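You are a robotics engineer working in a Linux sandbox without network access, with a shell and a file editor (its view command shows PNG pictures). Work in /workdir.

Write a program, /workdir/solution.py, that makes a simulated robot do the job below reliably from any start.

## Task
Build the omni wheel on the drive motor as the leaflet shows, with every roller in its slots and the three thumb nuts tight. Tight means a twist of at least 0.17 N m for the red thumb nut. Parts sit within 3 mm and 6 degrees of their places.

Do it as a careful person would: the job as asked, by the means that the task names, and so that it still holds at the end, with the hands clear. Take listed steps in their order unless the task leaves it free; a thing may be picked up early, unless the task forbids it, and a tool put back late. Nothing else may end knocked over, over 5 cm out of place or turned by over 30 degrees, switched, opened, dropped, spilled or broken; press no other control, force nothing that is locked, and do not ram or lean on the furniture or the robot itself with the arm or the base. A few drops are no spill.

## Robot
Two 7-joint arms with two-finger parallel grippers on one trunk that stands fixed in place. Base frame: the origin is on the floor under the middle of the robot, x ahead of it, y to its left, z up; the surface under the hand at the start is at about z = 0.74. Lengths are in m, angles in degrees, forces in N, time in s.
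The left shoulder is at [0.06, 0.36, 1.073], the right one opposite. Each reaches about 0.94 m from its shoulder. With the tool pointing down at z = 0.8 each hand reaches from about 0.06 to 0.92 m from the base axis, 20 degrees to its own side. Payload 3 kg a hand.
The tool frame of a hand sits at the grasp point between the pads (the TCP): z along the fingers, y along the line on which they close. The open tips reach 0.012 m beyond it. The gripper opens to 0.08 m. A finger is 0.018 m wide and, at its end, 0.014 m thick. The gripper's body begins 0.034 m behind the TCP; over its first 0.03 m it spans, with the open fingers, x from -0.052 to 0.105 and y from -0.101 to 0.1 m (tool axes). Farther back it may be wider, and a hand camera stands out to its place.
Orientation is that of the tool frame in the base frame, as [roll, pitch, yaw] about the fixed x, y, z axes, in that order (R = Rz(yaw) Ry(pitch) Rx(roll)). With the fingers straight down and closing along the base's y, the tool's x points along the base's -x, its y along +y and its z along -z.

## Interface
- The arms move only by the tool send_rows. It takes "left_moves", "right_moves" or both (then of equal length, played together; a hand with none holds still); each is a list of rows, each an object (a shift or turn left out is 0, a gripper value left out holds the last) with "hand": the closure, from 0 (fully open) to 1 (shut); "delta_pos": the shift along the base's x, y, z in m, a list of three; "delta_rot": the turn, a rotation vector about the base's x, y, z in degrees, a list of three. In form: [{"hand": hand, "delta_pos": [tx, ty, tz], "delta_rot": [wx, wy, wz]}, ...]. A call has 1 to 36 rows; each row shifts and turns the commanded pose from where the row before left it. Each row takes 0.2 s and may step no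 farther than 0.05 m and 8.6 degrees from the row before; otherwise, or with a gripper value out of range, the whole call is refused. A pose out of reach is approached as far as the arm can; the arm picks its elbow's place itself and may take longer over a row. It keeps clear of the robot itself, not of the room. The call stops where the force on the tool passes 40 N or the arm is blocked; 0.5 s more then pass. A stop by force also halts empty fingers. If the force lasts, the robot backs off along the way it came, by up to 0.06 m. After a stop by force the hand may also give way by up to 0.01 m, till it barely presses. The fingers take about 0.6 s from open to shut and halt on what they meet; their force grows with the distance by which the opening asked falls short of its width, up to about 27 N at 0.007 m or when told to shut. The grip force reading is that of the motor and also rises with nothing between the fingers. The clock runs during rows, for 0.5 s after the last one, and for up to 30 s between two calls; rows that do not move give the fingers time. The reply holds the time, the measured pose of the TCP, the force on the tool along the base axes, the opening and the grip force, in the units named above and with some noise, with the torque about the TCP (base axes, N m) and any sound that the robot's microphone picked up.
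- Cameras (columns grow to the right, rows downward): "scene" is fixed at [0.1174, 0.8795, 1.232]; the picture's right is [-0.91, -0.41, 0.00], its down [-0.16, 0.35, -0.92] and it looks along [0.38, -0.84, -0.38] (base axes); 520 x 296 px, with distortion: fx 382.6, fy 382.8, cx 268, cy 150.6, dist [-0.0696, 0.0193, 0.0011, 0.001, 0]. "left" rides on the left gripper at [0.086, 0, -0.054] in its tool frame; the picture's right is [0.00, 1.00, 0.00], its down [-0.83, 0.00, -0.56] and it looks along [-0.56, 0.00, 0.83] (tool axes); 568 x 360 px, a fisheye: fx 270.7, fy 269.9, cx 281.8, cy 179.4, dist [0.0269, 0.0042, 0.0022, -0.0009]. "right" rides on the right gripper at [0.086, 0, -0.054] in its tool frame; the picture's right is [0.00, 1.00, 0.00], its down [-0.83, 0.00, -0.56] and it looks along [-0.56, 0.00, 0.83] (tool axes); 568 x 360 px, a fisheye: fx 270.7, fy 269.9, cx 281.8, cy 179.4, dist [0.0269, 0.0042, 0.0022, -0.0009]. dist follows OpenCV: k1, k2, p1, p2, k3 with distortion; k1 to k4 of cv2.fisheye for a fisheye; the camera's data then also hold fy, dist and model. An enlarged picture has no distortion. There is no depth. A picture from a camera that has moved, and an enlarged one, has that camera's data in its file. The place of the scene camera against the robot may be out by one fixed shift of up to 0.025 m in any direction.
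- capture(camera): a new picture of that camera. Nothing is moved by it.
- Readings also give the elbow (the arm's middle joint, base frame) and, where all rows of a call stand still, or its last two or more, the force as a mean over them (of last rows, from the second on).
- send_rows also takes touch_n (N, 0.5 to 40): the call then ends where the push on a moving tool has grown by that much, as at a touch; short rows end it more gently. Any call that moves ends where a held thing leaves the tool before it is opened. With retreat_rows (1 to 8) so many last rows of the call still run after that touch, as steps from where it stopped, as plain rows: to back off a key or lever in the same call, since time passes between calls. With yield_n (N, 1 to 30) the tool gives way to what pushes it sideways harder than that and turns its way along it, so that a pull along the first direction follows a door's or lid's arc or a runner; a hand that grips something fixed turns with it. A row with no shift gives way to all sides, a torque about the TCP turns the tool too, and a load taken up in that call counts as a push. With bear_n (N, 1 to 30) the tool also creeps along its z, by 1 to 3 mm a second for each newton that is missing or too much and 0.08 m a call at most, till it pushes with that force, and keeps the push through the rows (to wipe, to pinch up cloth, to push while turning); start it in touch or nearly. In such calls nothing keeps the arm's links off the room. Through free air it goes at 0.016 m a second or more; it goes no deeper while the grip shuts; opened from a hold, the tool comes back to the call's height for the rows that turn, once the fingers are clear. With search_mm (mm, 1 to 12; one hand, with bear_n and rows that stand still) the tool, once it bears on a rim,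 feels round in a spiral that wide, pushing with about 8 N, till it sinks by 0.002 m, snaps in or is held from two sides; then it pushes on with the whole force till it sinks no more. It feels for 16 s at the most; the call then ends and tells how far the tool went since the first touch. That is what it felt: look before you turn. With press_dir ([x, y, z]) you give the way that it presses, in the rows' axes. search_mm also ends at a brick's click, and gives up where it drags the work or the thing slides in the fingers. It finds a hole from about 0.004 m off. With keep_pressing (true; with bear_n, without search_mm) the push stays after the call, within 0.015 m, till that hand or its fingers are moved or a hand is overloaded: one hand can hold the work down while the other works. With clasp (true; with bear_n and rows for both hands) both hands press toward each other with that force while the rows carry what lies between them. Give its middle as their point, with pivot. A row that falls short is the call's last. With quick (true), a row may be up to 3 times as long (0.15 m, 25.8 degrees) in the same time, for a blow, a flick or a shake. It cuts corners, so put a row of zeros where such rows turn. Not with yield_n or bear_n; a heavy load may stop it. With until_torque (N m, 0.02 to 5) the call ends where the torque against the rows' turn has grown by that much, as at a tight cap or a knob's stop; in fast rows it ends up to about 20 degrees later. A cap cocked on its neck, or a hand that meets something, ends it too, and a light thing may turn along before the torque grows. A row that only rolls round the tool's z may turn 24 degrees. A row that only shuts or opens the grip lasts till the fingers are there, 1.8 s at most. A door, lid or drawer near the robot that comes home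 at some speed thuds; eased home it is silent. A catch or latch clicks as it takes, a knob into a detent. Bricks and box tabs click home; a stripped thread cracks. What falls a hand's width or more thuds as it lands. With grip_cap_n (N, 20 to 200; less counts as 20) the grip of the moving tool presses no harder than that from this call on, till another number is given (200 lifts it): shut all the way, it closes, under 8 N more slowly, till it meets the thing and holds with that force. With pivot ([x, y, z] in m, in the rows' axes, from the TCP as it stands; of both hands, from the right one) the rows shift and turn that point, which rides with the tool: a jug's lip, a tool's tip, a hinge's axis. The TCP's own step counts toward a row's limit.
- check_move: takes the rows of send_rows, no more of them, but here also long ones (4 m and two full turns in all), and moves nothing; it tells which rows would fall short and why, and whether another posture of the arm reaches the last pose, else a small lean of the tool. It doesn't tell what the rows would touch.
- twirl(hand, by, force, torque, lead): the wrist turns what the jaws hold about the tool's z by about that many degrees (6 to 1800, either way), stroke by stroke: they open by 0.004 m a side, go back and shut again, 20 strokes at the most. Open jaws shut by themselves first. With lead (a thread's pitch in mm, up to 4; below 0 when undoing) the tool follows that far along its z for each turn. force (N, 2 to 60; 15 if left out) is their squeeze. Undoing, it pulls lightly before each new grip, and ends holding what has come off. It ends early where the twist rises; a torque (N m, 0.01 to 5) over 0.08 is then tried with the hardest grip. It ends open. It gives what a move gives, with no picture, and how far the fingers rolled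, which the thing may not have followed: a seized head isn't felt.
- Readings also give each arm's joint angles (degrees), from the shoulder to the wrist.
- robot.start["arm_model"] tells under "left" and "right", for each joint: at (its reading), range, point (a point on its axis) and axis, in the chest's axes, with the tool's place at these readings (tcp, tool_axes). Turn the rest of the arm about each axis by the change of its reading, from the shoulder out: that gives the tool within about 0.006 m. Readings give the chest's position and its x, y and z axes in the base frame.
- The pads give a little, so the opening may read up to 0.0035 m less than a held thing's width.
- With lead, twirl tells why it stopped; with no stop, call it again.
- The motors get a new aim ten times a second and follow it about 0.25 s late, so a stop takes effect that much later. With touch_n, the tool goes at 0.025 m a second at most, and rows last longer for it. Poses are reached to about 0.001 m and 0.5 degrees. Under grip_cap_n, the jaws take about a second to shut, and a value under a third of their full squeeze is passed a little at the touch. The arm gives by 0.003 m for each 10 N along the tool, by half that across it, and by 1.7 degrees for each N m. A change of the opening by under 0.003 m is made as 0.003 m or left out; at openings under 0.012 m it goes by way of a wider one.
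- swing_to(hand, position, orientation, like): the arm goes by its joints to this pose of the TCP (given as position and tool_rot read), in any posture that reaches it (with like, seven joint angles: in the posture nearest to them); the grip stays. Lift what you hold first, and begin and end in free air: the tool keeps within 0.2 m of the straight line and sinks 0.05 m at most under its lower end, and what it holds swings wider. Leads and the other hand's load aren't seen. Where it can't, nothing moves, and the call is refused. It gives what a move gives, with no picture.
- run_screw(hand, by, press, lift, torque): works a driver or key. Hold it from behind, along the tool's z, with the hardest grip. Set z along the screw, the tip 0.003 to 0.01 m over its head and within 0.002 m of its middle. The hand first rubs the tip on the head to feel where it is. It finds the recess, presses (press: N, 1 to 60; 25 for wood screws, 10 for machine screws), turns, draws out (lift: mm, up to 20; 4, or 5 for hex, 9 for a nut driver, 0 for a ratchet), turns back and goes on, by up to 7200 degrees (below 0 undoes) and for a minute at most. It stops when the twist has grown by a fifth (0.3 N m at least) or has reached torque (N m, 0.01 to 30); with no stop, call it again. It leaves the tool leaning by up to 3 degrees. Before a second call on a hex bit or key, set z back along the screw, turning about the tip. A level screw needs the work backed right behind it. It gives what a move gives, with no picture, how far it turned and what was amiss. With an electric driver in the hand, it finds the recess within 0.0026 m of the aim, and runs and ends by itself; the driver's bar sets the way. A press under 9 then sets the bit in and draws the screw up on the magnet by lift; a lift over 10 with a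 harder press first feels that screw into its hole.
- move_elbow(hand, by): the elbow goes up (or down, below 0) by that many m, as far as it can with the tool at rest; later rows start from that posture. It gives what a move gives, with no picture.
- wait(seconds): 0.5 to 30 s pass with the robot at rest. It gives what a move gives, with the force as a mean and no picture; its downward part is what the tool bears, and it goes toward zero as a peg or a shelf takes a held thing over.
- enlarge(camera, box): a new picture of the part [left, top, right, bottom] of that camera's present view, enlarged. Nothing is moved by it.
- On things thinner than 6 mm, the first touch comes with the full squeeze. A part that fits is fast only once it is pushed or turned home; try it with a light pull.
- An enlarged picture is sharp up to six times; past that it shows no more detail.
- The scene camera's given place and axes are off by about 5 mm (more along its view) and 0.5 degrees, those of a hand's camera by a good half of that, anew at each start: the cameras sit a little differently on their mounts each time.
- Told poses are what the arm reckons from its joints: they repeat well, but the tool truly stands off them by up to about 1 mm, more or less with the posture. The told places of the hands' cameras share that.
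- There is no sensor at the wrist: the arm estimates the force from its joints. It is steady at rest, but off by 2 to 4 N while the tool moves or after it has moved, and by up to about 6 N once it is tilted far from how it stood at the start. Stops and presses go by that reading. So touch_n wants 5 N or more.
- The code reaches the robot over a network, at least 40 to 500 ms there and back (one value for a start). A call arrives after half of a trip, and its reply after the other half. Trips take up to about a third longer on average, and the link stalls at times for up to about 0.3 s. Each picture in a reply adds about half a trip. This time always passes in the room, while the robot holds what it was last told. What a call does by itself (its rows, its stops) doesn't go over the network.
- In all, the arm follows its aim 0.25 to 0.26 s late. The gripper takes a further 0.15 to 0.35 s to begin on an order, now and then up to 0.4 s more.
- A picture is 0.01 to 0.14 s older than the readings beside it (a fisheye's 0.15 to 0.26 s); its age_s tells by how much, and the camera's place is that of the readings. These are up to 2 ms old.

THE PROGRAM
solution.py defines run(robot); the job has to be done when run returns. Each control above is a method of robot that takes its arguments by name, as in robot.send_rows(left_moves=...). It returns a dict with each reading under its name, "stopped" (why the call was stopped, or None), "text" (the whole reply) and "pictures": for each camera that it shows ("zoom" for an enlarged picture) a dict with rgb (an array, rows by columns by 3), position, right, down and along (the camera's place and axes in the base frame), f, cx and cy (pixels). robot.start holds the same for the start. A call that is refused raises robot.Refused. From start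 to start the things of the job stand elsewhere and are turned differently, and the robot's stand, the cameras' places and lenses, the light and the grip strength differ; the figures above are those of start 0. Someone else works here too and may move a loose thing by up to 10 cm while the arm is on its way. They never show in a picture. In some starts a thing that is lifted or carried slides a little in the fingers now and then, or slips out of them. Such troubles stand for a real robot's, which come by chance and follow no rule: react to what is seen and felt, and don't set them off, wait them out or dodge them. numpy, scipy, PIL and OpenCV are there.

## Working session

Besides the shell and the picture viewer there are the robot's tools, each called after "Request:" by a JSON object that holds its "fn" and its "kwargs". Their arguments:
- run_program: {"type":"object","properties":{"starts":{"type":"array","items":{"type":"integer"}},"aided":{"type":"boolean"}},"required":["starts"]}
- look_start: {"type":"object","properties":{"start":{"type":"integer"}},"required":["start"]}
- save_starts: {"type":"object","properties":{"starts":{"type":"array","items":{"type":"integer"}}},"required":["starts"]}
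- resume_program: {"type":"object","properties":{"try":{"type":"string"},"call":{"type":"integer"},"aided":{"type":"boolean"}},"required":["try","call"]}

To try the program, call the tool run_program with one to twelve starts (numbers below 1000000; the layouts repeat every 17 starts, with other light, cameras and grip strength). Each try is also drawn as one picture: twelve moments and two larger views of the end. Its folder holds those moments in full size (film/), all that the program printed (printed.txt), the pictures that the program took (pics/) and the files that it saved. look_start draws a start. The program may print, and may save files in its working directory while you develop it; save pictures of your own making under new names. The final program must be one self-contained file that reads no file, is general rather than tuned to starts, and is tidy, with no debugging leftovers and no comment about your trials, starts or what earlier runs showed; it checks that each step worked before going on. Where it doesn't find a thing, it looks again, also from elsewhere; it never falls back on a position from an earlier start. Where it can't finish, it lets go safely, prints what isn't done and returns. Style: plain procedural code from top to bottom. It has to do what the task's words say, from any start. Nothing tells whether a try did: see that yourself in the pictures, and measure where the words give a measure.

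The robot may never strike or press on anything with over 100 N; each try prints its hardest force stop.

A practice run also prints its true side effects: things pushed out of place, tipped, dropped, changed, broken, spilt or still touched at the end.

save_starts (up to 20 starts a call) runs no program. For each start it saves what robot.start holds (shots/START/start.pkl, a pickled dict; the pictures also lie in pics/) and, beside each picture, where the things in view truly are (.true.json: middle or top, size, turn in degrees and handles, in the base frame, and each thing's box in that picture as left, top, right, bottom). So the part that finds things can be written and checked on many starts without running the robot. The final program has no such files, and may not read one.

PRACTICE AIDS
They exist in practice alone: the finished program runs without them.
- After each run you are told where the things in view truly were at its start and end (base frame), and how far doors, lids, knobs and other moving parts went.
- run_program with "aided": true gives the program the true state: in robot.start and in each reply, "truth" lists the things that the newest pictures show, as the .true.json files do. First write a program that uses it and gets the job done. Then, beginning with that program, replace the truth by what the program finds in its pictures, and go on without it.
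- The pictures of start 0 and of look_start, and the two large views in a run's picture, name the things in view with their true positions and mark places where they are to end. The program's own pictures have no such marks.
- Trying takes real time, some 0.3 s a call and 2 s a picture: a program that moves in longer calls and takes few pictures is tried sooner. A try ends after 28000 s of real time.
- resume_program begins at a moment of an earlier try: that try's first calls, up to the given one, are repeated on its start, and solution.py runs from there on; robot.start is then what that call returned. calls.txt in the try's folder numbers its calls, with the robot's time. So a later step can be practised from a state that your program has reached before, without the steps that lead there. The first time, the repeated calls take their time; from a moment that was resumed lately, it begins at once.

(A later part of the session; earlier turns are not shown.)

```bash
cd /workdir; ls runs | tail -15; for d in runs/034_start*; do echo "== $d"; grep -n -E "TROUBLE|!" $d/log.txt | head -10; done
```

```text
033_start127
033_start128
033_start130
033_start133
033_start135
034_start125
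034_start129
034_start131
034_start132
034_start134
034_start142
034_start146
034_start148
034_start149
034_start151
== runs/034_start125
14: 136.2 c76   ! send_rows stopped in row 4 (right hand): the held thing left the tool; the commanded pose is now the measured one | 
15: 136.2 c76 TROUBLE Trying again: the brass bush slipped out of the fingers
67: 320.8 c204 TROUBLE Trying again: the grip on the blue roller closed to 0.0 mm
174: 664.0 c449   ! send_rows stopped in row 4 (right hand): the held thing left the tool; the commanded pose is now the measured one | 
175: 664.0 c449 TROUBLE Trying again: the blue roller slipped out of the fingers
244: 886.8 c608 TROUBLE Trying again: there is no room to grip the blue roller that way
250: 916.3 c625   ! send_rows stopped in row 4 (left hand): the held thing left the tool; the commanded pose is now the measured one | 
251: 916.3 c625 TROUBLE Trying again: the blue roller slipped out of the fingers
302:1077.0 c738 TROUBLE Trying again: the white star plate is not seen in its place
330:1163.8 c801   ! swing_to stopped (left hand): the held thing left the tool; the commanded pose is now the measured one | heard: thud
== runs/034_start129
74: 344.1 c211 TROUBLE Trying again: the blue roller is not where it was
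223: 835.1 c546 TROUBLE Trying again: the white star plate is not seen in its place
== runs/034_start131
249: 846.9 c616 TROUBLE Trying again: the left arm has no clear way
== runs/034_start132
138: 480.1 c367 TROUBLE Trying again: the blue roller is not where it was
== runs/034_start134
== runs/034_start142
12: 137.1 c67 TROUBLE Trying again: the brass bush is not where it was
198: 746.0 c497 TROUBLE Trying again: there is no room to grip the blue roller that way
239: 887.9 c589 TROUBLE Trying again: the white star plate is not seen in its place
== runs/034_start146
52: 273.4 c166   ! swing_to stopped (right hand): the held thing left the tool; the commanded pose is now the measured one | heard: thud
53: 273.4 c166 TROUBLE Trying again: the right arm was stopped on its way: stopped (right hand): the held thing left the tool; the commanded pose is now the measured one
136: 536.4 c341   ! send_rows stopped in row 4 (right hand): the force on the tool passed its limit at 40 N (the readings are from after the stop); the commanded pose is now the measured one | stops so far: 1, the hardest at 40 N
137: 537.4 c342   ! send_rows  | stops so far: 1, the hardest at 40 N
140: 539.0 c343   ! send_rows  | stops so far: 1, the hardest at 40 N
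141: 540.4 c344   ! send_rows  | stops so far: 1, the hardest at 40 N
142: 541.7 c345   ! send_rows  | stops so far: 1, the hardest at 40 N
143: 543.0 c346   ! wait  | stops so far: 1, the hardest at 40 N
146: 546.9 c348   ! swing_to  | stops so far: 1, the hardest at 40 N
147: 548.2 c349   ! send_rows  | stops so far: 1, the hardest at 40 N
== runs/034_start148
209: 818.5 c530 TROUBLE Trying again: the grip on the blue roller closed to 0.0 mm
220: 865.0 c557 TROUBLE Trying again: the blue roller lies another way than it seemed to
== runs/034_start149
246: 894.6 c617   ! send_rows  | heard: thud
247: 894.6 c617 TROUBLE Trying again: the clamp ring slipped out of the fingers
248: 895.3 c618   ! send_rows stopped in row 1 (left hand): the held thing left the tool; the commanded pose is now the measured one | 
269: 965.5 c666   ! send_rows stopped in row 4 (left hand): the held thing left the tool; the commanded pose is now the measured one | 
270: 965.5 c666 TROUBLE Trying again: the red thumb nut slipped out of the fingers
== runs/034_start151
175: 675.5 c435 TROUBLE Trying again: the blue roller is not seen in its place
248: 897.9 c585 TROUBLE Trying again: the white star plate is not seen in its place
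274: 989.4 c641 TROUBLE Trying again: there is no room to grip the red thumb nut that way
```

```bash
cd /workdir; grep -n "def grip_nut" -A150 src/70_steps.py | head -260; cat dev/torque.py
```

```text
185:def grip_nut(hand, nut):
186-    """Turns the open hand back, sees where the nut is and takes hold of it."""
187-    roll(hand, 100 - side(hand) * (joint_angles(hand)[6] + 45), 23.9)
188-    guess = seat_of(nut)
189-    pose, quality = fit_closely(look(hand, around(NUT, guess)), NUT, guess, (0.003, 0.003, 1, 8), 0.003)
190-    if quality < 0.65:
191-        raise Trouble("the nut is not seen on its stud")
192-    state["motor"] = (state["motor"][0] + (pose[0] - guess[0]) * [1, 1, 0], state["motor"][1])
193-    nut["pose"] = (np.r_[nut["pose"][0][:2], pose[0][2] - TABLE], nut["pose"][1])
194-    grip = (pose[0], rot_z(heading(-tool(hand)[1][:, 0])) @ DOWN)
195-    if feel(hand, grip) if tool(hand)[0][2] - pose[0][2] > 0.005 else move(hand, grip):
196-        raise Trouble("the fingers met something over the nut")
197-    if abs(set_fingers(hand, 0.0) - 0.0235) > 0.003:
198-        raise Trouble("the fingers did not close on the nut")
199-
200-
201-def tighten(nut):
202-    """Screws a nut down stroke by stroke, until two strokes in a row meet the twist at once.
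203-
204-    Every stroke goes on as far as the grip holds. A grip that keeps slipping is asked for the smaller twist.
205-    """
206-    hand = travel_to_any([(seat_of(nut)[0] + 0.045 * UP, rot_z(yaw) @ DOWN) for yaw in range(-180, 180, 30)])
207-    set_fingers(hand, NUT_GAP)
208-    state["doubt"] = True
209-    firm = 0
210-    for stroke in range(28):
211-        try:
212-            grip_nut(hand, nut)
213-            nut["turned"] = True
214-            if nut["pose"][0][2] > top_plate()["pose"][0][2] + NUT_HEIGHT + 0.0013:
215-                roll(hand, -190, 23.9, 0.001)
216-            else:
217-                firm = firm + 1 if roll(hand, -42, 6, until_torque=NUT_TWISTS[stroke >= 20]) else 0
218-                roll(hand, -140, 15, until_torque=0.4)
219-        finally:
220-            set_fingers(hand, NUT_GAP)
221-        if firm == 2:
222-            nut["tightened"] += 1
223-            state["doubt"] = False
224-            move(hand, raised(tool(hand), 0.06), 0.012)
225-            return
226-    raise Trouble("the nut does not get tight")
227-
228-
229-# ---------------------------------------------------------------- the job
230-
231-def fetch(parts):
232-    """Picks up one of these like parts, or else a thing that has to be moved aside first.
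233-
234-    No nut is put on while another is missing: that one may lie on the wheel, where the turning fingers would meet it.
235-    """
236-    shape = parts[0]["shape"]
237-    needed = len(parts) if shape is NUT else 1
238-    if len(loose(shape)) < needed or sum(lacking(other) for other in SHAPES) > state["unfound"]:
239-        search()
240-    if len(loose(shape)) < needed:
241-        state["doubt"] = True
242-        raise Trouble("a %s is missing" % shape["name"])
243-    choice = next(filter(None, choices(parts)), None)
244-    if not choice:
245-        state.update(doubt=True, failed=[])
246-        for thing in loose(shape)[:3]:
247-            take_note(look_down(thing["pose"][0], 0.3, 0.15)[0])
248-        raise Trouble("no hand can take the %s" % shape["name"])
249-    if choice["tries"] > 0 and is_flat(shape) and not on_wheel(choice["pose"]):
250-        check_wheel((choice["hand"],))
251-    pick(choice)
252-
253-
254-def advance():
255-    """Does the next piece of work; tells whether the job is done."""
256-    parts = next_parts()
257-    holders = [hand for hand in HANDS if state["load"][hand]]
258-    slack = [part for part in mounted() if part["shape"] is NUT and part["tightened"] < (1 if parts else 2)]
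259-    covered = parts and is_flat(parts[0]["shape"]) and astray(parts[0])
260-    if len(state["calibrated"]) < 2:
261-        if not state["calibrated"] or state["failed"]:
262-            find_motor_and_leaflet()
263-        calibrate("left" if state["calibrated"] else "right")
264-    elif holders and state["load"][holders[0]]["tries"] > 0:
265-        put_on(holders[0], parts)
266-    elif holders:
267-        set_aside(holders[0])
268-    elif state["doubt"] and covered:
269-        seat_plate(parts[0])
270-    elif state["doubt"]:
271-        check_wheel()
272-    elif slack:
273-        tighten(slack[0])
274-    elif parts:
275-        fetch(parts)
276-    else:
277-        check_wheel()
278-        return True
279-    return False
280-
281-
282-def recover(trouble):
283-    """Remembers which aim failed, sees what the hands still hold and lifts them clear."""
284-    print("Trying again:", trouble)
285-    state["failed"].append(state["aim"])
286-    state["trouble at"] = tool(state["aim"][0])[0]
287-    for hand in HANDS:
288-        load = state["load"][hand]
289-        if load and opening(hand) < load["width"] - 0.004:
290-            state["load"][hand] = None
291-        rise(hand)
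292-
293-
294-def withdraw():
295-    """Sets down what the hands still hold and takes them away from the work."""
296-    for hand in HANDS:
297-        for _ in range(4):
298-            try:
299-                if state["load"][hand]:
300-                    set_aside(hand)
301-                park(hand)
302-                break
303-            except Trouble as trouble:
304-                recover(trouble)
305-
306-
307-def build():
308-    """Works on until the job is done or many attempts in a row have brought nothing; tells whether it is done."""
309-    best = 0
310-    while state["idle"] < 45:
311-        try:
312-            if advance():
313-                return True
314-        except Trouble as trouble:
315-            recover(trouble)
316-        progress = len(state["calibrated"]) + sum(part["on"] + part["tightened"] for part in state["parts"])
317-        state["idle"] += 1
318-        if progress > best:
319-            best, state["idle"], state["failed"] = progress, 0, []
320-    return False
321-
322-
323-def run(robot):
324-    state.update({"robot": robot, "reading": robot.start, "calibrated": [],
325-                  "mount": {hand: MOUNT for hand in HANDS}, "offset": {hand: np.zeros(3) for hand in HANDS},
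326-                  "motor": None, "leaflet": None, "parts": wheel_parts(), "things": [], "bare": [], "unfound": 0,
327-                  "load": {hand: None for hand in HANDS}, "doubt": False, "failed": [], "idle": 0, "trouble at": None})
328-    state["aim"] = ("right", tool("right"))
329-    rows = [{"delta_pos": [0.0, 0.0, 0.04]}] * 4
330-    command("send_rows", left_moves=rows, right_moves=rows)
331-    done = build()
332-    withdraw()
333-    if done:
334-        print("The wheel is built and its three nuts are tight.")
335-    else:


_withdraw = withdraw
def withdraw():
    out = []
    try:
        for nut in [part for part in mounted() if part["shape"] is NUT and part["tightened"]]:
            hand = travel_to_any([(seat_of(nut)[0] + 0.045 * UP, rot_z(yaw) @ DOWN) for yaw in range(-180, 180, 30)])
            set_fingers(hand, NUT_GAP)
            grip_nut(hand, nut)
            zero = command("wait", seconds=0.5)[hand + "_torque"][2]
            seen = []
            for _ in range(3):
                roll(hand, -2.0, 2)
                seen.append(round(float(state["reading"][hand + "_torque"][2] - zero), 2))
            out.append((seen, round(1000 * float(nut["pose"][0][2] - top_plate()["pose"][0][2]), 1)))
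            set_fingers(hand, NUT_GAP)
            move(hand, raised(tool(hand), 0.06), 0.012)
    except Trouble as trouble:
        recover(trouble)
    _print("twist after 2, 4, 6 degrees; height:", out)
    _withdraw()
```

```bash
cd /workdir; sed -n 236,420p runs/034_start125/log.txt | cut -c1-200; ls runs/034_start125; grep -n "def roll" -A25 src/30_arms.py
```

```text
 864.4 c594   fit v109 orange star plate q=0.99 [ 0.2 -0.3 -0.1] mm [-0.1  0.2 -0.2] deg
 868.1 c597   fit v110 blue roller q=0.98 [-0.1 -0.2  0.3] mm [ 1.8 -0.7  0.1] deg
 870.0 c598   feel  [-0.2 -0.   0.3] mm [ 0.4  0.2 -0.1] deg F [-2.0, -1.7, -0.4]
 871.8 c599   feel  [ 0.   0.5 -0. ] mm [-0.2 -0.2  0.2] deg F [0.3, 2.0, 0.9]
 871.8 c599   lowered load-seat [ 0.1  0.4 -0. ] mm [-0.2 -0.2  0.2] deg held [6.  0.2 2.4] mm [-1.4 -2.4 -0. ] deg
 877.0 c604   fit v111 blue roller q=0.70 [-0.3 -0.  -0.1] mm [ 2.6 -1.   0. ] deg
 877.0 c604 PICK-ASIDE blue roller right cost 2.01 [408.3 -51.5 752.5] d 132 lean 10 yaw -5 w 0.025 [ 36.  26.   0. 141. -51.   9.  92.]
 886.8 c608   fit v112 blue roller q=0.96 [-0.6 -3.4  1.7] mm [ 0.6 13.3  6.6] deg
 886.8 c608 TROUBLE Trying again: there is no room to grip the blue roller that way
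 889.0 c609 PICK-ASIDE blue roller left cost 2.66 [407.7 -54.8 754.2] d 133 lean 7 yaw 1 w 0.025 [ 49.  31.   0. 129. -19.  16.  68.]
 905.8 c618   fit v113 blue roller q=0.95 [-0.5  0.2 -0.8] mm [-0.  -0.1 -0.2] deg
 909.6 c621   fit v114 blue roller q=1.00 [ 0.2 -0.1  0.4] mm [-0.   0.7 -0. ] deg
 912.3 c622   feel  [ 0.2 -0.  -0.1] mm [-0.2 -0.4 -0.2] deg F [0.5, -1.7, 0.6]
 913.6 c623   shut 0.0238 27.6 [1.0, -1.6, 0.6]
 916.3 c625   ! send_rows stopped in row 4 (left hand): the held thing left the tool; the commanded pose is now the measured one | 
 916.3 c625 TROUBLE Trying again: the blue roller slipped out of the fingers
 918.0 c626 SEARCH
 922.3 c630 note v115 lacking [] loose 6
 922.3 c630 PICK-ASIDE clamp ring left cost 2.50 [353.3 -60.7 747. ] d 188 lean 1 yaw -46 w 0.078 [ 55.  31.   0. 132.   1.  17.   8.]
 933.0 c634   fit v116 clamp ring q=1.00 [0.3 1.2 0.1] mm [0.6 0.1 0. ] deg
 936.2 c637   fit v117 clamp ring q=0.98 [-0.  -0.1 -0.3] mm [-0.2 -0.1 -0. ] deg
 939.0 c638   feel  [ 0.4  0.1 -0.5] mm [ 0.2  0.2 -0.2] deg F [0.9, -1.0, 0.8]
 943.3 c642   shut 0.0772 28.1 [-0.2, -0.6, 0.4]
 946.4 c644 SET_ASIDE
 949.4 c647   fit v118 clamp ring q=0.97 [-0.5 -0.2  0.1] mm [ 0.2 -0.2  0.2] deg
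 953.6 c649   feel  [-0.4 -0.9  0.2] mm [0.1 0.  0. ] deg F [1.1, -0.9, -0.7]
 959.4 c654   fit v119 clamp ring q=1.00 [-0.2  0.2  0.2] mm [ 0.  -0.1  0.1] deg
 959.4 c654 PICK-ASIDE blue roller left cost 1.21 [463.  -88.1 752.5] d 100 lean 48 yaw 180 w 0.016 [  54.   38.    0.  118. -101.   38.  -33.]
 970.1 c658   fit v120 blue roller q=0.97 [ 0.5  0.8 -0.4] mm [-0.1  0.  -0.1] deg
 974.2 c661   fit v121 blue roller q=0.95 [ 0.2  0.2 -0.1] mm [ 0.2 -0.1  0. ] deg
 977.1 c662   feel  [-0.3 -0.4 -0.5] mm [-0.   0.2 -0.2] deg F [0.4, -1.9, 0.1]
 981.4 c666   shut 0.0452 28.1 [1.8, -1.0, -1.5]
 984.2 c668 SET_ASIDE
 992.6 c673   feel  [-0.4  0.2  0.3] mm [-0.1 -0.1  0.2] deg F [1.8, -1.9, -0.7]
 997.5 c678   fit v122 blue roller q=0.99 [-2.1 -0.5 -0.5] mm [-0.1 -0.2 -1. ] deg
 997.5 c678 PICK blue roller left cost 2.17 [414.9 207.4 752. ] d 259 lean 0 yaw -107 w 0.038 [ 23.  18.   0. 156.   0.   6. -84.]
1002.7 c682   fit v123 blue roller q=1.00 [ 0.5  0.  -0.2] mm [-0.1 -0.2 -0. ] deg
1005.8 c685   fit v124 blue roller q=0.97 [ 0.  -0.1  0.5] mm [-1.5  0.3  0.1] deg
1008.6 c686   feel  [ 0.2 -0.2  0.1] mm [-0.3  0.3 -0.1] deg F [-0.7, -2.0, 0.1]
1010.4 c687   shut 0.0369 27.7 [-0.6, -1.8, 0.2]
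1016.8 c692   fit v125 blue roller q=1.00 [ 0.3 -0.4 -0.3] mm [ 3.8 -1.9 -0. ] deg
1016.8 c692   fit v125 orange star plate q=0.93 [ 0.1  0.3 -0.7] mm [-0.1  0.  -0. ] deg
1020.2 c695   fit v126 blue roller q=0.98 [0.  0.2 0.2] mm [-2.4  1.3 -0.8] deg
1022.0 c696   feel  [-0.5  0.2 -0.2] mm [-0.   0.2 -0.3] deg F [0.0, -1.4, -0.5]
1026.8 c700   feel TOUCH [-0.3 -0.5 -0.6] mm [-0.1  0.1 -0.2] deg F [-0.4, -0.5, 1.0]
1026.8 c700   lowered load-seat [-0.3 -0.5 -0.6] mm [-0.1  0.1 -0.2] deg held [-0.1  0.1  0.2] mm [-0.3  1.9  0.8] deg
1032.0 c705   fit v127 blue roller q=0.82 [-0.2 -0.4 -0.4] mm [-2.1  0.5  1. ] deg
1032.0 c705 CHECK_WHEEL
1037.5 c709   fit v128 orange star plate q=0.97 [-0.   0.1 -0.7] mm [-0.   0.2  0. ] deg
1037.5 c709   fit v128 blue roller q=0.86 [ 0.9 -0.5 -1.8] mm [-0.3  0.3  0.2] deg
1037.5 c709   fit v128 blue roller q=0.83 [ 0.5  0.5 -1.4] mm [ 1.7 -5.3  0.3] deg
1037.5 c709   fit v128 blue roller q=0.68 [-0.1  0.5 -1.3] mm [-4.5  2.4  0.4] deg
1037.5 c709   fit v128 blue roller q=0.88 [-1.4  0.2 -2.4] mm [-0.9  0.1  0.7] deg
1037.5 c709   fit v128 blue roller q=0.86 [-0.7 -0.5 -1.7] mm [-0.6 -0.1  0.2] deg
1037.5 c709   fit v128 blue roller q=0.85 [-0.6 -1.  -1.3] mm [ 1.3 -0.7  1.2] deg
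1037.5 c709 PICK white star plate left cost 2.62 [575.7 411.4 749.3] d 434 lean 1 yaw -47 w 0.072 [ -3.  33.   0. 126.  -0.  22. -50.]
1045.8 c713   fit v129 white star plate q=1.00 [ 1.   2.8 -1.3] mm [-0.2 -0.8 -0. ] deg
1049.3 c716   fit v130 white star plate q=1.00 [ 0.  -0.2 -0.1] mm [-0. -0.  0.] deg
1052.2 c717   feel  [ 0.3  0.1 -0.4] mm [0.3 0.1 0.1] deg F [0.7, 0.0, 0.0]
1055.8 c720   shut 0.0691 27.7 [0.1, -0.9, -0.3]
1062.7 c725   fit v131 white star plate q=1.00 [ 0.1  0.4 -0.2] mm [-0.  -0.  -0.3] deg
1065.9 c728   fit v132 white star plate q=1.00 [-0. -0.  0.] mm [-0. -0.  0.] deg
1067.6 c729   feel  [ 0.6  0.4 -0.7] mm [ 0.3  0.  -0.1] deg F [0.3, -0.7, 0.2]
1072.0 c733   feel  [ 1.   0.1 -0.3] mm [0.2 0.1 0.2] deg F [-1.9, 0.1, 0.3]
1072.0 c733   lowered load-seat [0.9 0.2 8.6] mm [0.2 0.1 0.2] deg held [0.4 0.2 0.2] mm [-0.2 -0.1  0.2] deg
1077.0 c738   fit v133 white star plate q=1.00 [0.4 0.6 2.6] mm [-2.5  0.9  0.6] deg
1077.0 c738 TROUBLE Trying again: the white star plate is not seen in its place
1077.0 c738 SEAT_PLATE
1080.9 c742   fit v134 white star plate q=0.99 [0.3 0.1 3. ] mm [-2.5  0.7  0.7] deg
1080.9 c742 PRESS_HOME
1087.2 c745   feel TOUCH [ 0.6 -0.9  9.8] mm [0. 0. 0.] deg F [0.4, -1.1, 3.0]
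1087.2 c745 WIGGLE
1093.1 c747   feel TOUCH [ 0.9 -0.3  5.9] mm [ 0.1  0.1 -0. ] deg F [0.0, -1.0, -0.8]
1093.1 c747 WIGGLE
1099.0 c749   feel TOUCH [ 0.7 -0.2  5.8] mm [ 0.1 -0.1 -0. ] deg F [-0.2, 0.3, 1.9]
1104.3 c754   fit v135 white star plate q=1.00 [ 0.3  0.4 -0.3] mm [-0.  -0.3  0.1] deg
1104.3 c754 CHECK_WHEEL
1108.3 c758   fit v136 white star plate q=1.00 [ 0.3  0.4 -0.2] mm [-0.  -0.3  0.1] deg
1108.3 c758 PICK clamp ring left cost 2.27 [356.8 118.1 747.2] d 227 lean 0 yaw -150 w 0.078 [  39.   21.    0.  156.   -1.    3. -110.]
1112.3 c762   fit v137 clamp ring q=1.00 [ 1.  -0.4 -0.4] mm [-0.1  0.  -0.1] deg
1115.7 c765   fit v138 clamp ring q=0.99 [-0.1  0.2  0.1] mm [-0.1  0.   0. ] deg
1118.4 c766   feel  [-0.6 -0.6 -0.8] mm [-0.  -0.3  0. ] deg F [-0.7, -2.2, 1.1]
1122.7 c770   shut 0.077 28.0 [0.4, -2.1, 1.4]
1128.9 c775   fit v139 clamp ring q=0.86 [0.  0.3 0.3] mm [ 0.1 -0.  -0. ] deg
1131.7 c778   fit v140 clamp ring q=0.80 [-0.1 -0.1 -0.1] mm [ 0.   0.1 -0.2] deg
1133.9 c779   feel  [0.5 0.6 0.1] mm [-0.1  0.1 -0.2] deg F [-0.3, -1.8, 0.5]
1138.4 c783   feel  [0.1 0.6 0.4] mm [-0.   0.1 -0.2] deg F [-0.4, -1.3, 0.8]
1138.4 c783   lowered load-seat [0.  0.6 0.4] mm [-0.   0.1 -0.2] deg held [ 0.5  0.1 -0.4] mm [ 0.1 -0.   0.2] deg
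1143.4 c788   fit v141 clamp ring q=0.91 [0.5 0.5 0.3] mm [ 0.1 -0.2 -0. ] deg
1143.4 c788 PICK red thumb nut left cost 2.03 [325.7  31.  758.3] d 217 lean 0 yaw -180 w 0.024 [  51.   22.    0.  149.    0.    8. -129.]
1150.9 c792   fit v142 red thumb nut q=0.90 [-0.4  1.3 -3.5] mm [ 0.1  1.3 -0. ] deg
1154.6 c795   fit v143 red thumb nut q=0.95 [-0.1  0.4  0.8] mm [-0.2 -1.5  0. ] deg
1157.5 c796   feel  [ 0.5  0.4 -0.4] mm [-0.4  0.1 -0. ] deg F [0.4, -1.8, 0.6]
1159.6 c798   shut 0.0227 28.1 [0.5, -1.6, 0.2]
1163.8 c801   ! swing_to stopped (left hand): the held thing left the tool; the commanded pose is now the measured one | heard: thud
1163.8 c801 TROUBLE Trying again: the left arm was stopped on its way: stopped (left hand): the held thing left the tool; the commanded pose is now the measured one
1165.5 c802 SEARCH
1169.4 c806 note v144 lacking [] loose 3
1169.4 c806 PICK red thumb nut right cost 2.77 [ 421.6 -457.1  758.9] d 452 lean 7 yaw -15 w 0.024 [-15.  19.   0. 153.  -0.  15.   0.]
1183.8 c813   fit v145 red thumb nut q=0.86 [ 0.7 -1.5 -2.3] mm [-0.8 -2.1 -4.2] deg
1187.7 c816   fit v146 red thumb nut q=0.94 [ 0.8 -0.2 -1. ] mm [ 0.7  2.2 -0.1] deg
1190.9 c817   feel  [-0.6 -0.3  0.4] mm [-0.1  0.1  0.1] deg F [-0.9, -2.7, -0.5]
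1194.7 c821   shut 0.0232 28.1 [-0.7, -0.4, -1.7]
1201.6 c826   fit v147 red thumb nut q=0.97 [ 0.3 -0.8  1. ] mm [ 0.3  0.1 -0. ] deg
1201.6 c826   fit v147 clamp ring q=0.96 [-0.1  0.2 -0. ] mm [ 0.1 -0.1  0.1] deg
1205.0 c829   fit v148 red thumb nut q=0.98 [-0. -0.  0.] mm [-0.1 -0.   0. ] deg
1206.7 c830   feel  [-0.1  0.7 -0.3] mm [-0.3  0.3 -0. ] deg F [-0.1, -1.9, -0.8]
1210.8 c834   feel TOUCH [ 0.  -0.2  0.3] mm [-0.3  0.3 -0. ] deg F [-1.4, -2.0, 0.8]
1210.8 c834   lowered load-seat [ 0.  -0.2  0.4] mm [-0.3  0.3 -0. ] deg held [-0.3  0.  -1.3] mm [-0.4  0.1  0. ] deg
1215.7 c839   fit v149 red thumb nut q=0.88 [ 0.  -0.2 -0.4] mm [ 0.5 -0.8  0. ] deg
1215.7 c839 TIGHTEN
1221.6 c844   fit v150 red thumb nut q=0.96 [-0.6 -0.  -0.1] mm [-0.1 -0.1  0. ] deg
1225.0 c845   feel  [ 0.6 -1.  -0.1] mm [0.  0.2 0. ] deg F [-0.6, -2.3, 0.5]
1226.1 c846   shut 0.0234 28.2 [-0.9, 0.4, -0.2]
1226.1 c846   nut z 142.1 right [  14.   21.   19.  122.  -10.   38. -138.]
1233.6 c851   fit v151 red thumb nut q=0.94 [ 0.3 -0.1 -0.1] mm [-0.3  0.  -0. ] deg
1236.3 c853   shut 0.0232 28.3 [-0.8, -4.2, 0.6]
1236.3 c853   nut z 142.1 right [  15.   21.   18.  122.  -11.   38. -133.]
1243.5 c858   fit v152 red thumb nut q=0.95 [-0.   0.1 -0.5] mm [-0.2 -0.1 -0. ] deg
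1246.1 c860   shut 0.0229 27.9 [0.2, -1.5, -0.8]
1246.1 c860   nut z 141.6 right [  14.   21.   19.  122.  -11.   38. -134.]
1253.2 c865   fit v153 red thumb nut q=0.98 [-0.  -0.  -0.7] mm [-0.2 -0.   0. ] deg
1255.6 c867   shut 0.023 28.1 [-0.1, -2.1, 0.2]
1255.6 c867   nut z 140.9 right [  14.   21.   19.  123.  -11.   38. -133.]
1262.7 c872   fit v154 red thumb nut q=0.95 [-0.1 -0.3 -0.4] mm [-0.2 -0.1  0. ] deg
1265.1 c874   shut 0.0232 28.1 [-2.2, -3.9, -0.4]
1265.1 c874   nut z 140.5 right [  13.   22.   20.  122.  -11.   38. -134.]
1272.0 c879   fit v155 red thumb nut q=0.98 [ 0.1  0.3 -0.5] mm [-0.2 -0.1  0. ] deg
1274.4 c881   shut 0.0229 27.8 [0.9, -1.6, 0.5]
1274.4 c881   nut z 140.0 right [  15.   21.   18.  122.  -10.   38. -134.]
1281.9 c886   fit v156 red thumb nut q=0.95 [ 1.7 -0.3  0.3] mm [-0.3 -0.1  5.6] deg
1284.5 c888   shut 0.023 28.0 [-1.8, -0.8, -0.8]
1284.5 c888   nut z 140.3 right [  12.   22.   20.  122.  -12.   38. -132.]
1292.5 c893   fit v157 red thumb nut q=0.96 [-1.5  0.2 -1.4] mm [-0.2 -0.1 -0. ] deg
1294.8 c895   shut 0.0232 27.7 [-1.2, -4.6, 0.3]
1294.8 c895   nut z 138.9 right [  12.   22.   21.  122.  -12.   38. -132.]
1302.0 c900   fit v158 red thumb nut q=0.96 [-0.1 -0.2 -0.3] mm [-0.2 -0.1  0. ] deg
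1304.3 c902   shut 0.0232 28.1 [-1.2, -1.3, -0.8]
1304.3 c902   nut z 138.6 right [  12.   22.   21.  122.  -12.   38. -132.]
1312.0 c907   fit v159 red thumb nut q=0.95 [-0.1  0.1 -0.5] mm [-0.2 -0.1 -0. ] deg
1314.4 c909   shut 0.0229 27.4 [-0.2, -0.7, 0.2]
1314.4 c909   nut z 138.1 right [  12.   22.   21.  122.  -12.   38. -132.]
1321.7 c914   fit v160 red thumb nut q=0.96 [ 0.1 -0.1 -0.9] mm [-0.2 -0.2 -0. ] deg
1324.1 c916   shut 0.0232 27.9 [-2.5, -0.5, 1.7]
1324.1 c916   nut z 137.2 right [  12.   22.   21.  122.  -12.   38. -133.]
1326.2 c917   roll -42 {'until_torque': 0.23} free turned 39
1328.9 c918   roll -140 {'until_torque': 0.4} free turned 131
1333.8 c922   fit v161 red thumb nut q=0.98 [-0.1  0.1 -0.4] mm [-0.2 -0.1  0. ] deg
1336.2 c924   shut 0.0232 27.7 [1.4, 0.6, -1.8]
1336.2 c924   nut z 136.9 right [  12.   22.   21.  122.  -12.   38. -133.]
1338.7 c925   roll -42 {'until_torque': 0.23} free turned 39
1341.7 c926   roll -140 {'until_torque': 0.4} free turned 130
1346.3 c930   fit v162 red thumb nut q=0.96 [ 0.  -0.1 -0.4] mm [-0.2 -0.1 -0. ] deg
1348.8 c932   shut 0.0232 27.8 [-0.8, 0.5, -1.0]
1348.8 c932   nut z 136.4 right [  12.   22.   20.  122.  -12.   38. -133.]
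1350.1 c933   roll -42 {'until_torque': 0.23} STOP turned 13
1354.0 c934   roll -140 {'until_torque': 0.4} free turned 131
1358.5 c938   fit v163 red thumb nut q=0.95 [-0.3 -0.2  0.3] mm [-0.2 -0.1  0. ] deg
1360.9 c940   shut 0.0232 27.4 [-1.0, -0.9, -0.7]
1360.9 c940   nut z 136.7 right [  10.   22.   22.  122.  -14.   38. -134.]
1362.6 c941   roll -42 {'until_torque': 0.23} STOP turned 15
1366.9 c942   roll -140 {'until_torque': 0.4} free turned 131
1369.6 c944 PICK red thumb nut right cost 2.80 [ 329.1 -315.5  758.2] d 360 lean 24 yaw -0 w 0.024 [  9.  14.   0. 160.   7.  30.   2.]
1375.8 c948   fit v164 red thumb nut q=0.69 [-0.6 -0.3  5.4] mm [ 0.1  0.1 -0. ] deg
1386.4 c951   fit v165 red thumb nut q=0.71 [-1.1 -0.1 -2.4] mm [-0.1  0.3  0. ] deg
1397.3 c952   feel  [-0.3 -0.3  0.1] mm [-0.   0.1  0.1] deg F [-3.1, -2.6, 0.1]
1401.2 c956   shut 0.0227 28.2 [-1.4, -1.5, 1.0]
1407.9 c961   fit v166 red thumb nut q=0.87 [ 1.7  0.4 -4.4] mm [0.1 0.4 0. ] deg
1407.9 c961   fit v166 clamp ring q=0.89 [ 0.9 -1.2  0. ] mm [ 0.4  0.1 -0.6] deg
1410.9 c964   fit v167 red thumb nut q=0.84 [ 0.5  0.2 -0.7] mm [ 0.5 -0.8  0. ] deg
1412.7 c965   feel  [ 0.3 -0.8  0.1] mm [ 0.3  0.  -0. ] deg F [0.0, -2.4, -0.5]
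1417.0 c969   feel TOUCH [0.3 1.  0.5] mm [-0.3  0.4  0. ] deg F [1.0, 0.4, 0.4]
1417.0 c969   lowered load-seat [0.2 0.9 0.5] mm [-0.3  0.4  0. ] deg held [-4.4  0.   2.8] mm [-0.4 -0.7 -0.1] deg
1421.8 c974   fit v168 red thumb nut q=0.86 [ 0.3  0.8 -0.7] mm [ 1.2 -2.9 -0. ] deg
1421.8 c974 TIGHTEN
1428.6 c979   fit v169 red thumb nut q=0.94 [-0.3  0.9 -0. ] mm [-0.2 -0.1  0. ] deg
1432.4 c980   feel  [ 0.  -0.6  0.2] mm [ 0.  -0.2  0. ] deg F [0.2, -1.7, -0.4]
1433.5 c981   shut 0.023 27.5 [0.1, 0.0, 0.2]
1433.5 c981   nut z 142.2 right [  14.   27.   22.  113.  -14.   42. -136.]
1440.8 c986   fit v170 red thumb nut q=0.95 [ 0.   0.1 -0.1] mm [-0.3 -0.1  0. ] deg
1443.0 c988   shut 0.023 28.2 [-1.1, -2.2, -0.4]
1443.0 c988   nut z 142.1 right [  15.   27.   21.  113.  -15.   42. -130.]
1450.1 c993   fit v171 red thumb nut q=0.96 [-0.2  0.1 -0.7] mm [-0.3 -0.1  0. ] deg
1452.7 c995   shut 0.0232 27.9 [-2.2, -3.1, -0.4]
1452.7 c995   nut z 141.4 right [  14.   28.   22.  113.  -15.   43. -131.]
c0001.pkl
c0025.pkl
c0047.pkl
c0077.pkl
c0093.pkl
c0103.pkl
c0120.pkl
c0130.pkl
c0144.pkl
c0159.pkl
c0177.pkl
c0193.pkl
c0205.pkl
c0238.pkl
c0254.pkl
c0268.pkl
c0284.pkl
c0298.pkl
c0314.pkl
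c0328.pkl
c0344.pkl
c0355.pkl
c0369.pkl
c0383.pkl
c0399.pkl
c0417.pkl
c0435.pkl
c0450.pkl
c0468.pkl
c0486.pkl
c0500.pkl
c0516.pkl
c0528.pkl
c0544.pkl
c0558.pkl
c0575.pkl
c0589.pkl
c0604.pkl
c0609.pkl
c0626.pkl
c0644.pkl
c0654.pkl
c0668.pkl
c0678.pkl
c0689.pkl
c0705.pkl
c0722.pkl
c0738.pkl
c0754.pkl
c0772.pkl
c0788.pkl
c0800.pkl
c0802.pkl
c0823.pkl
c0839.pkl
c0944.pkl
c0958.pkl
c0974.pkl
c1080.pkl
c1095.pkl
c1107.pkl
c1120.pkl
c1136.pkl
c1157.pkl
c1176.pkl
c1282.pkl
c1301.pkl
calls.txt
f020.pkl
f021.pkl
f023.pkl
f024.pkl
f025.pkl
f026.pkl
f027.pkl
f028.pkl
f029.pkl
f030.pkl
f031.pkl
f032.pkl
f033.pkl
f034.pkl
f035.pkl
f036.pkl
f037.pkl
f038.pkl
f039.pkl
f040.pkl
f041.pkl
f042.pkl
f043.pkl
f048.pkl
f049.pkl
f050.pkl
f051.pkl
f052.pkl
f053.pkl
f054.pkl
f055.pkl
f056.pkl
f057.pkl
f058.pkl
f059.pkl
f060.pkl
f061.pkl
f062.pkl
f063.pkl
f064.pkl
f065.pkl
f066.pkl
f067.pkl
f068.pkl
f069.pkl
f070.pkl
f071.pkl
f072.pkl
f073.pkl
f074.pkl
f075.pkl
f076.pkl
f077.pkl
f078.pkl
f079.pkl
f080.pkl
f081.pkl
f082.pkl
f083.pkl
f084.pkl
f085.pkl
f087.pkl
f088.pkl
f089.pkl
f090.pkl
f091.pkl
f092.pkl
f093.pkl
f094.pkl
f095.pkl
f096.pkl
f097.pkl
f098.pkl
f099.pkl
f100.pkl
f101.pkl
f102.pkl
f103.pkl
f104.pkl
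f105.pkl
f106.pkl
f107.pkl
f108.pkl
f109.pkl
f110.pkl
f111.pkl
f112.pkl
f113.pkl
f114.pkl
f116.pkl
f117.pkl
f118.pkl
f119.pkl
f120.pkl
f121.pkl
f122.pkl
f123.pkl
f124.pkl
f125.pkl
f126.pkl
f127.pkl
f128.pkl
f129.pkl
f130.pkl
f131.pkl
f132.pkl
f133.pkl
f134.pkl
f135.pkl
f136.pkl
f137.pkl
f138.pkl
f139.pkl
f140.pkl
f141.pkl
f142.pkl
f143.pkl
f145.pkl
f146.pkl
f147.pkl
f148.pkl
f149.pkl
f150.pkl
f151.pkl
f152.pkl
f153.pkl
f154.pkl
f155.pkl
f156.pkl
f157.pkl
f158.pkl
f159.pkl
f160.pkl
f161.pkl
f162.pkl
f163.pkl
f164.pkl
f165.pkl
f166.pkl
f167.pkl
f168.pkl
f169.pkl
f170.pkl
f171.pkl
f172.pkl
f173.pkl
f174.pkl
f175.pkl
f176.pkl
f177.pkl
f178.pkl
f179.pkl
f180.pkl
f181.pkl
f182.pkl
f183.pkl
f184.pkl
f185.pkl
f186.pkl
f187.pkl
f188.pkl
f189.pkl
f190.pkl
f191.pkl
f192.pkl
f193.pkl
f194.pkl
f195.pkl
f196.pkl
f197.pkl
f198.pkl
f199.pkl
f200.pkl
f201.pkl
f202.pkl
f203.pkl
f204.pkl
f205.pkl
f206.pkl
f207.pkl
f208.pkl
f209.pkl
f210.pkl
f211.pkl
f212.pkl
f213.pkl
f214.pkl
f215.pkl
film
film.png
log.txt
pics
printed.txt
solution.py
v000.pkl
v001.pkl
v002.pkl
v003.pkl
v004.pkl
v005.pkl
v006.pkl
v007.pkl
v008.pkl
v009.pkl
v010.pkl
v011.pkl
v012.pkl
v013.pkl
v014.pkl
v015.pkl
v016.pkl
v017.pkl
v018.pkl
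v019.pkl
v020.pkl
v021.pkl
v022.pkl
v023.pkl
v024.pkl
v025.pkl
v026.pkl
v027.pkl
v028.pkl
v029.pkl
v030.pkl
v031.pkl
v032.pkl
v033.pkl
v034.pkl
v035.pkl
v036.pkl
v037.pkl
v038.pkl
v039.pkl
v040.pkl
v041.pkl
v042.pkl
v043.pkl
v044.pkl
v045.pkl
v046.pkl
v047.pkl
v048.pkl
v049.pkl
v050.pkl
v051.pkl
v052.pkl
v053.pkl
v054.pkl
v055.pkl
v056.pkl
v057.pkl
v058.pkl
v059.pkl
v060.pkl
v061.pkl
v062.pkl
v063.pkl
v064.pkl
v065.pkl
v066.pkl
v067.pkl
v068.pkl
v069.pkl
v070.pkl
v071.pkl
v072.pkl
v073.pkl
v074.pkl
v075.pkl
v076.pkl
v077.pkl
v078.pkl
v079.pkl
v080.pkl
v081.pkl
v082.pkl
v083.pkl
v084.pkl
v085.pkl
v086.pkl
v087.pkl
v088.pkl
v089.pkl
v090.pkl
v091.pkl
v092.pkl
v093.pkl
v094.pkl
v095.pkl
v096.pkl
v097.pkl
v098.pkl
v099.pkl
v100.pkl
v101.pkl
v102.pkl
v103.pkl
v104.pkl
v105.pkl
v106.pkl
v107.pkl
v108.pkl
v109.pkl
v110.pkl
v111.pkl
v112.pkl
v113.pkl
v114.pkl
v115.pkl
v116.pkl
v117.pkl
v118.pkl
v119.pkl
v120.pkl
v121.pkl
v122.pkl
v123.pkl
v124.pkl
v125.pkl
v126.pkl
v127.pkl
v128.pkl
v129.pkl
v130.pkl
v131.pkl
v132.pkl
v133.pkl
v134.pkl
v135.pkl
v136.pkl
v137.pkl
v138.pkl
v139.pkl
v140.pkl
v141.pkl
v142.pkl
v143.pkl
v144.pkl
v145.pkl
v146.pkl
v147.pkl
v148.pkl
v149.pkl
v150.pkl
v151.pkl
v152.pkl
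v153.pkl
v154.pkl
v155.pkl
v156.pkl
v157.pkl
v158.pkl
v159.pkl
v160.pkl
v161.pkl
v162.pkl
v163.pkl
v164.pkl
v165.pkl
v166.pkl
v167.pkl
v168.pkl
v169.pkl
v170.pkl
v171.pkl
v172.pkl
v173.pkl
v174.pkl
v175.pkl
v176.pkl
v177.pkl
v178.pkl
v179.pkl
v180.pkl
v181.pkl
v182.pkl
v183.pkl
v184.pkl
v185.pkl
v186.pkl
v187.pkl
v188.pkl
v189.pkl
v190.pkl
v191.pkl
v192.pkl
v193.pkl
v194.pkl
v195.pkl
v196.pkl
v197.pkl
v198.pkl
v199.pkl
v200.pkl
v201.pkl
v202.pkl
v203.pkl
v204.pkl
v205.pkl
v206.pkl
v207.pkl
v208.pkl
v209.pkl
v210.pkl
v211.pkl
v212.pkl
v213.pkl
v214.pkl
v215.pkl
145:def roll(hand, angle, step, sink=0.0, **options):
146-    """Turns the upright tool about itself, anticlockwise from above; tells whether a twist ended it."""
147-    count = max(1, int(np.ceil(abs(angle) / step)))
148-    rows = [{"delta_pos": [0.0, 0.0, -sink]}] if sink else []
149-    rows += [{"delta_rot": (-angle / count * tool(hand)[1][:, 2]).tolist()}] * count
150-    stopped = command("send_rows", **{hand + "_moves": rows}, **options)["stopped"]
151-    if stopped and "force on the tool" in stopped:
152-        raise Trouble("the turning fingers met something")
153-    return bool(stopped)
154-
155-
156-def rise(hand):
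157-    """Draws the hand back from whatever it is near, until it is well over the studs."""
158-    position, frame = tool(hand)
159-    height = TABLE + STUD_TOP + 0.08 - position[2]
160-    if height > 0.005:
161-        way = UP if position[2] > TABLE + FLANGE_TOP or lean_of(frame[:, 2]) > 50 else frame[:, 2] / frame[2, 2]
162-        move(hand, (position + height * way, frame), 0.015)
163-
164-
165-def set_fingers(hand, width):
166-    command("send_rows", **{hand + "_moves": [{"hand": float(1 - width / 0.08)}]})
167-    return opening(hand)
168-
169-
170-def way_is_clear(hand, start, end):
```

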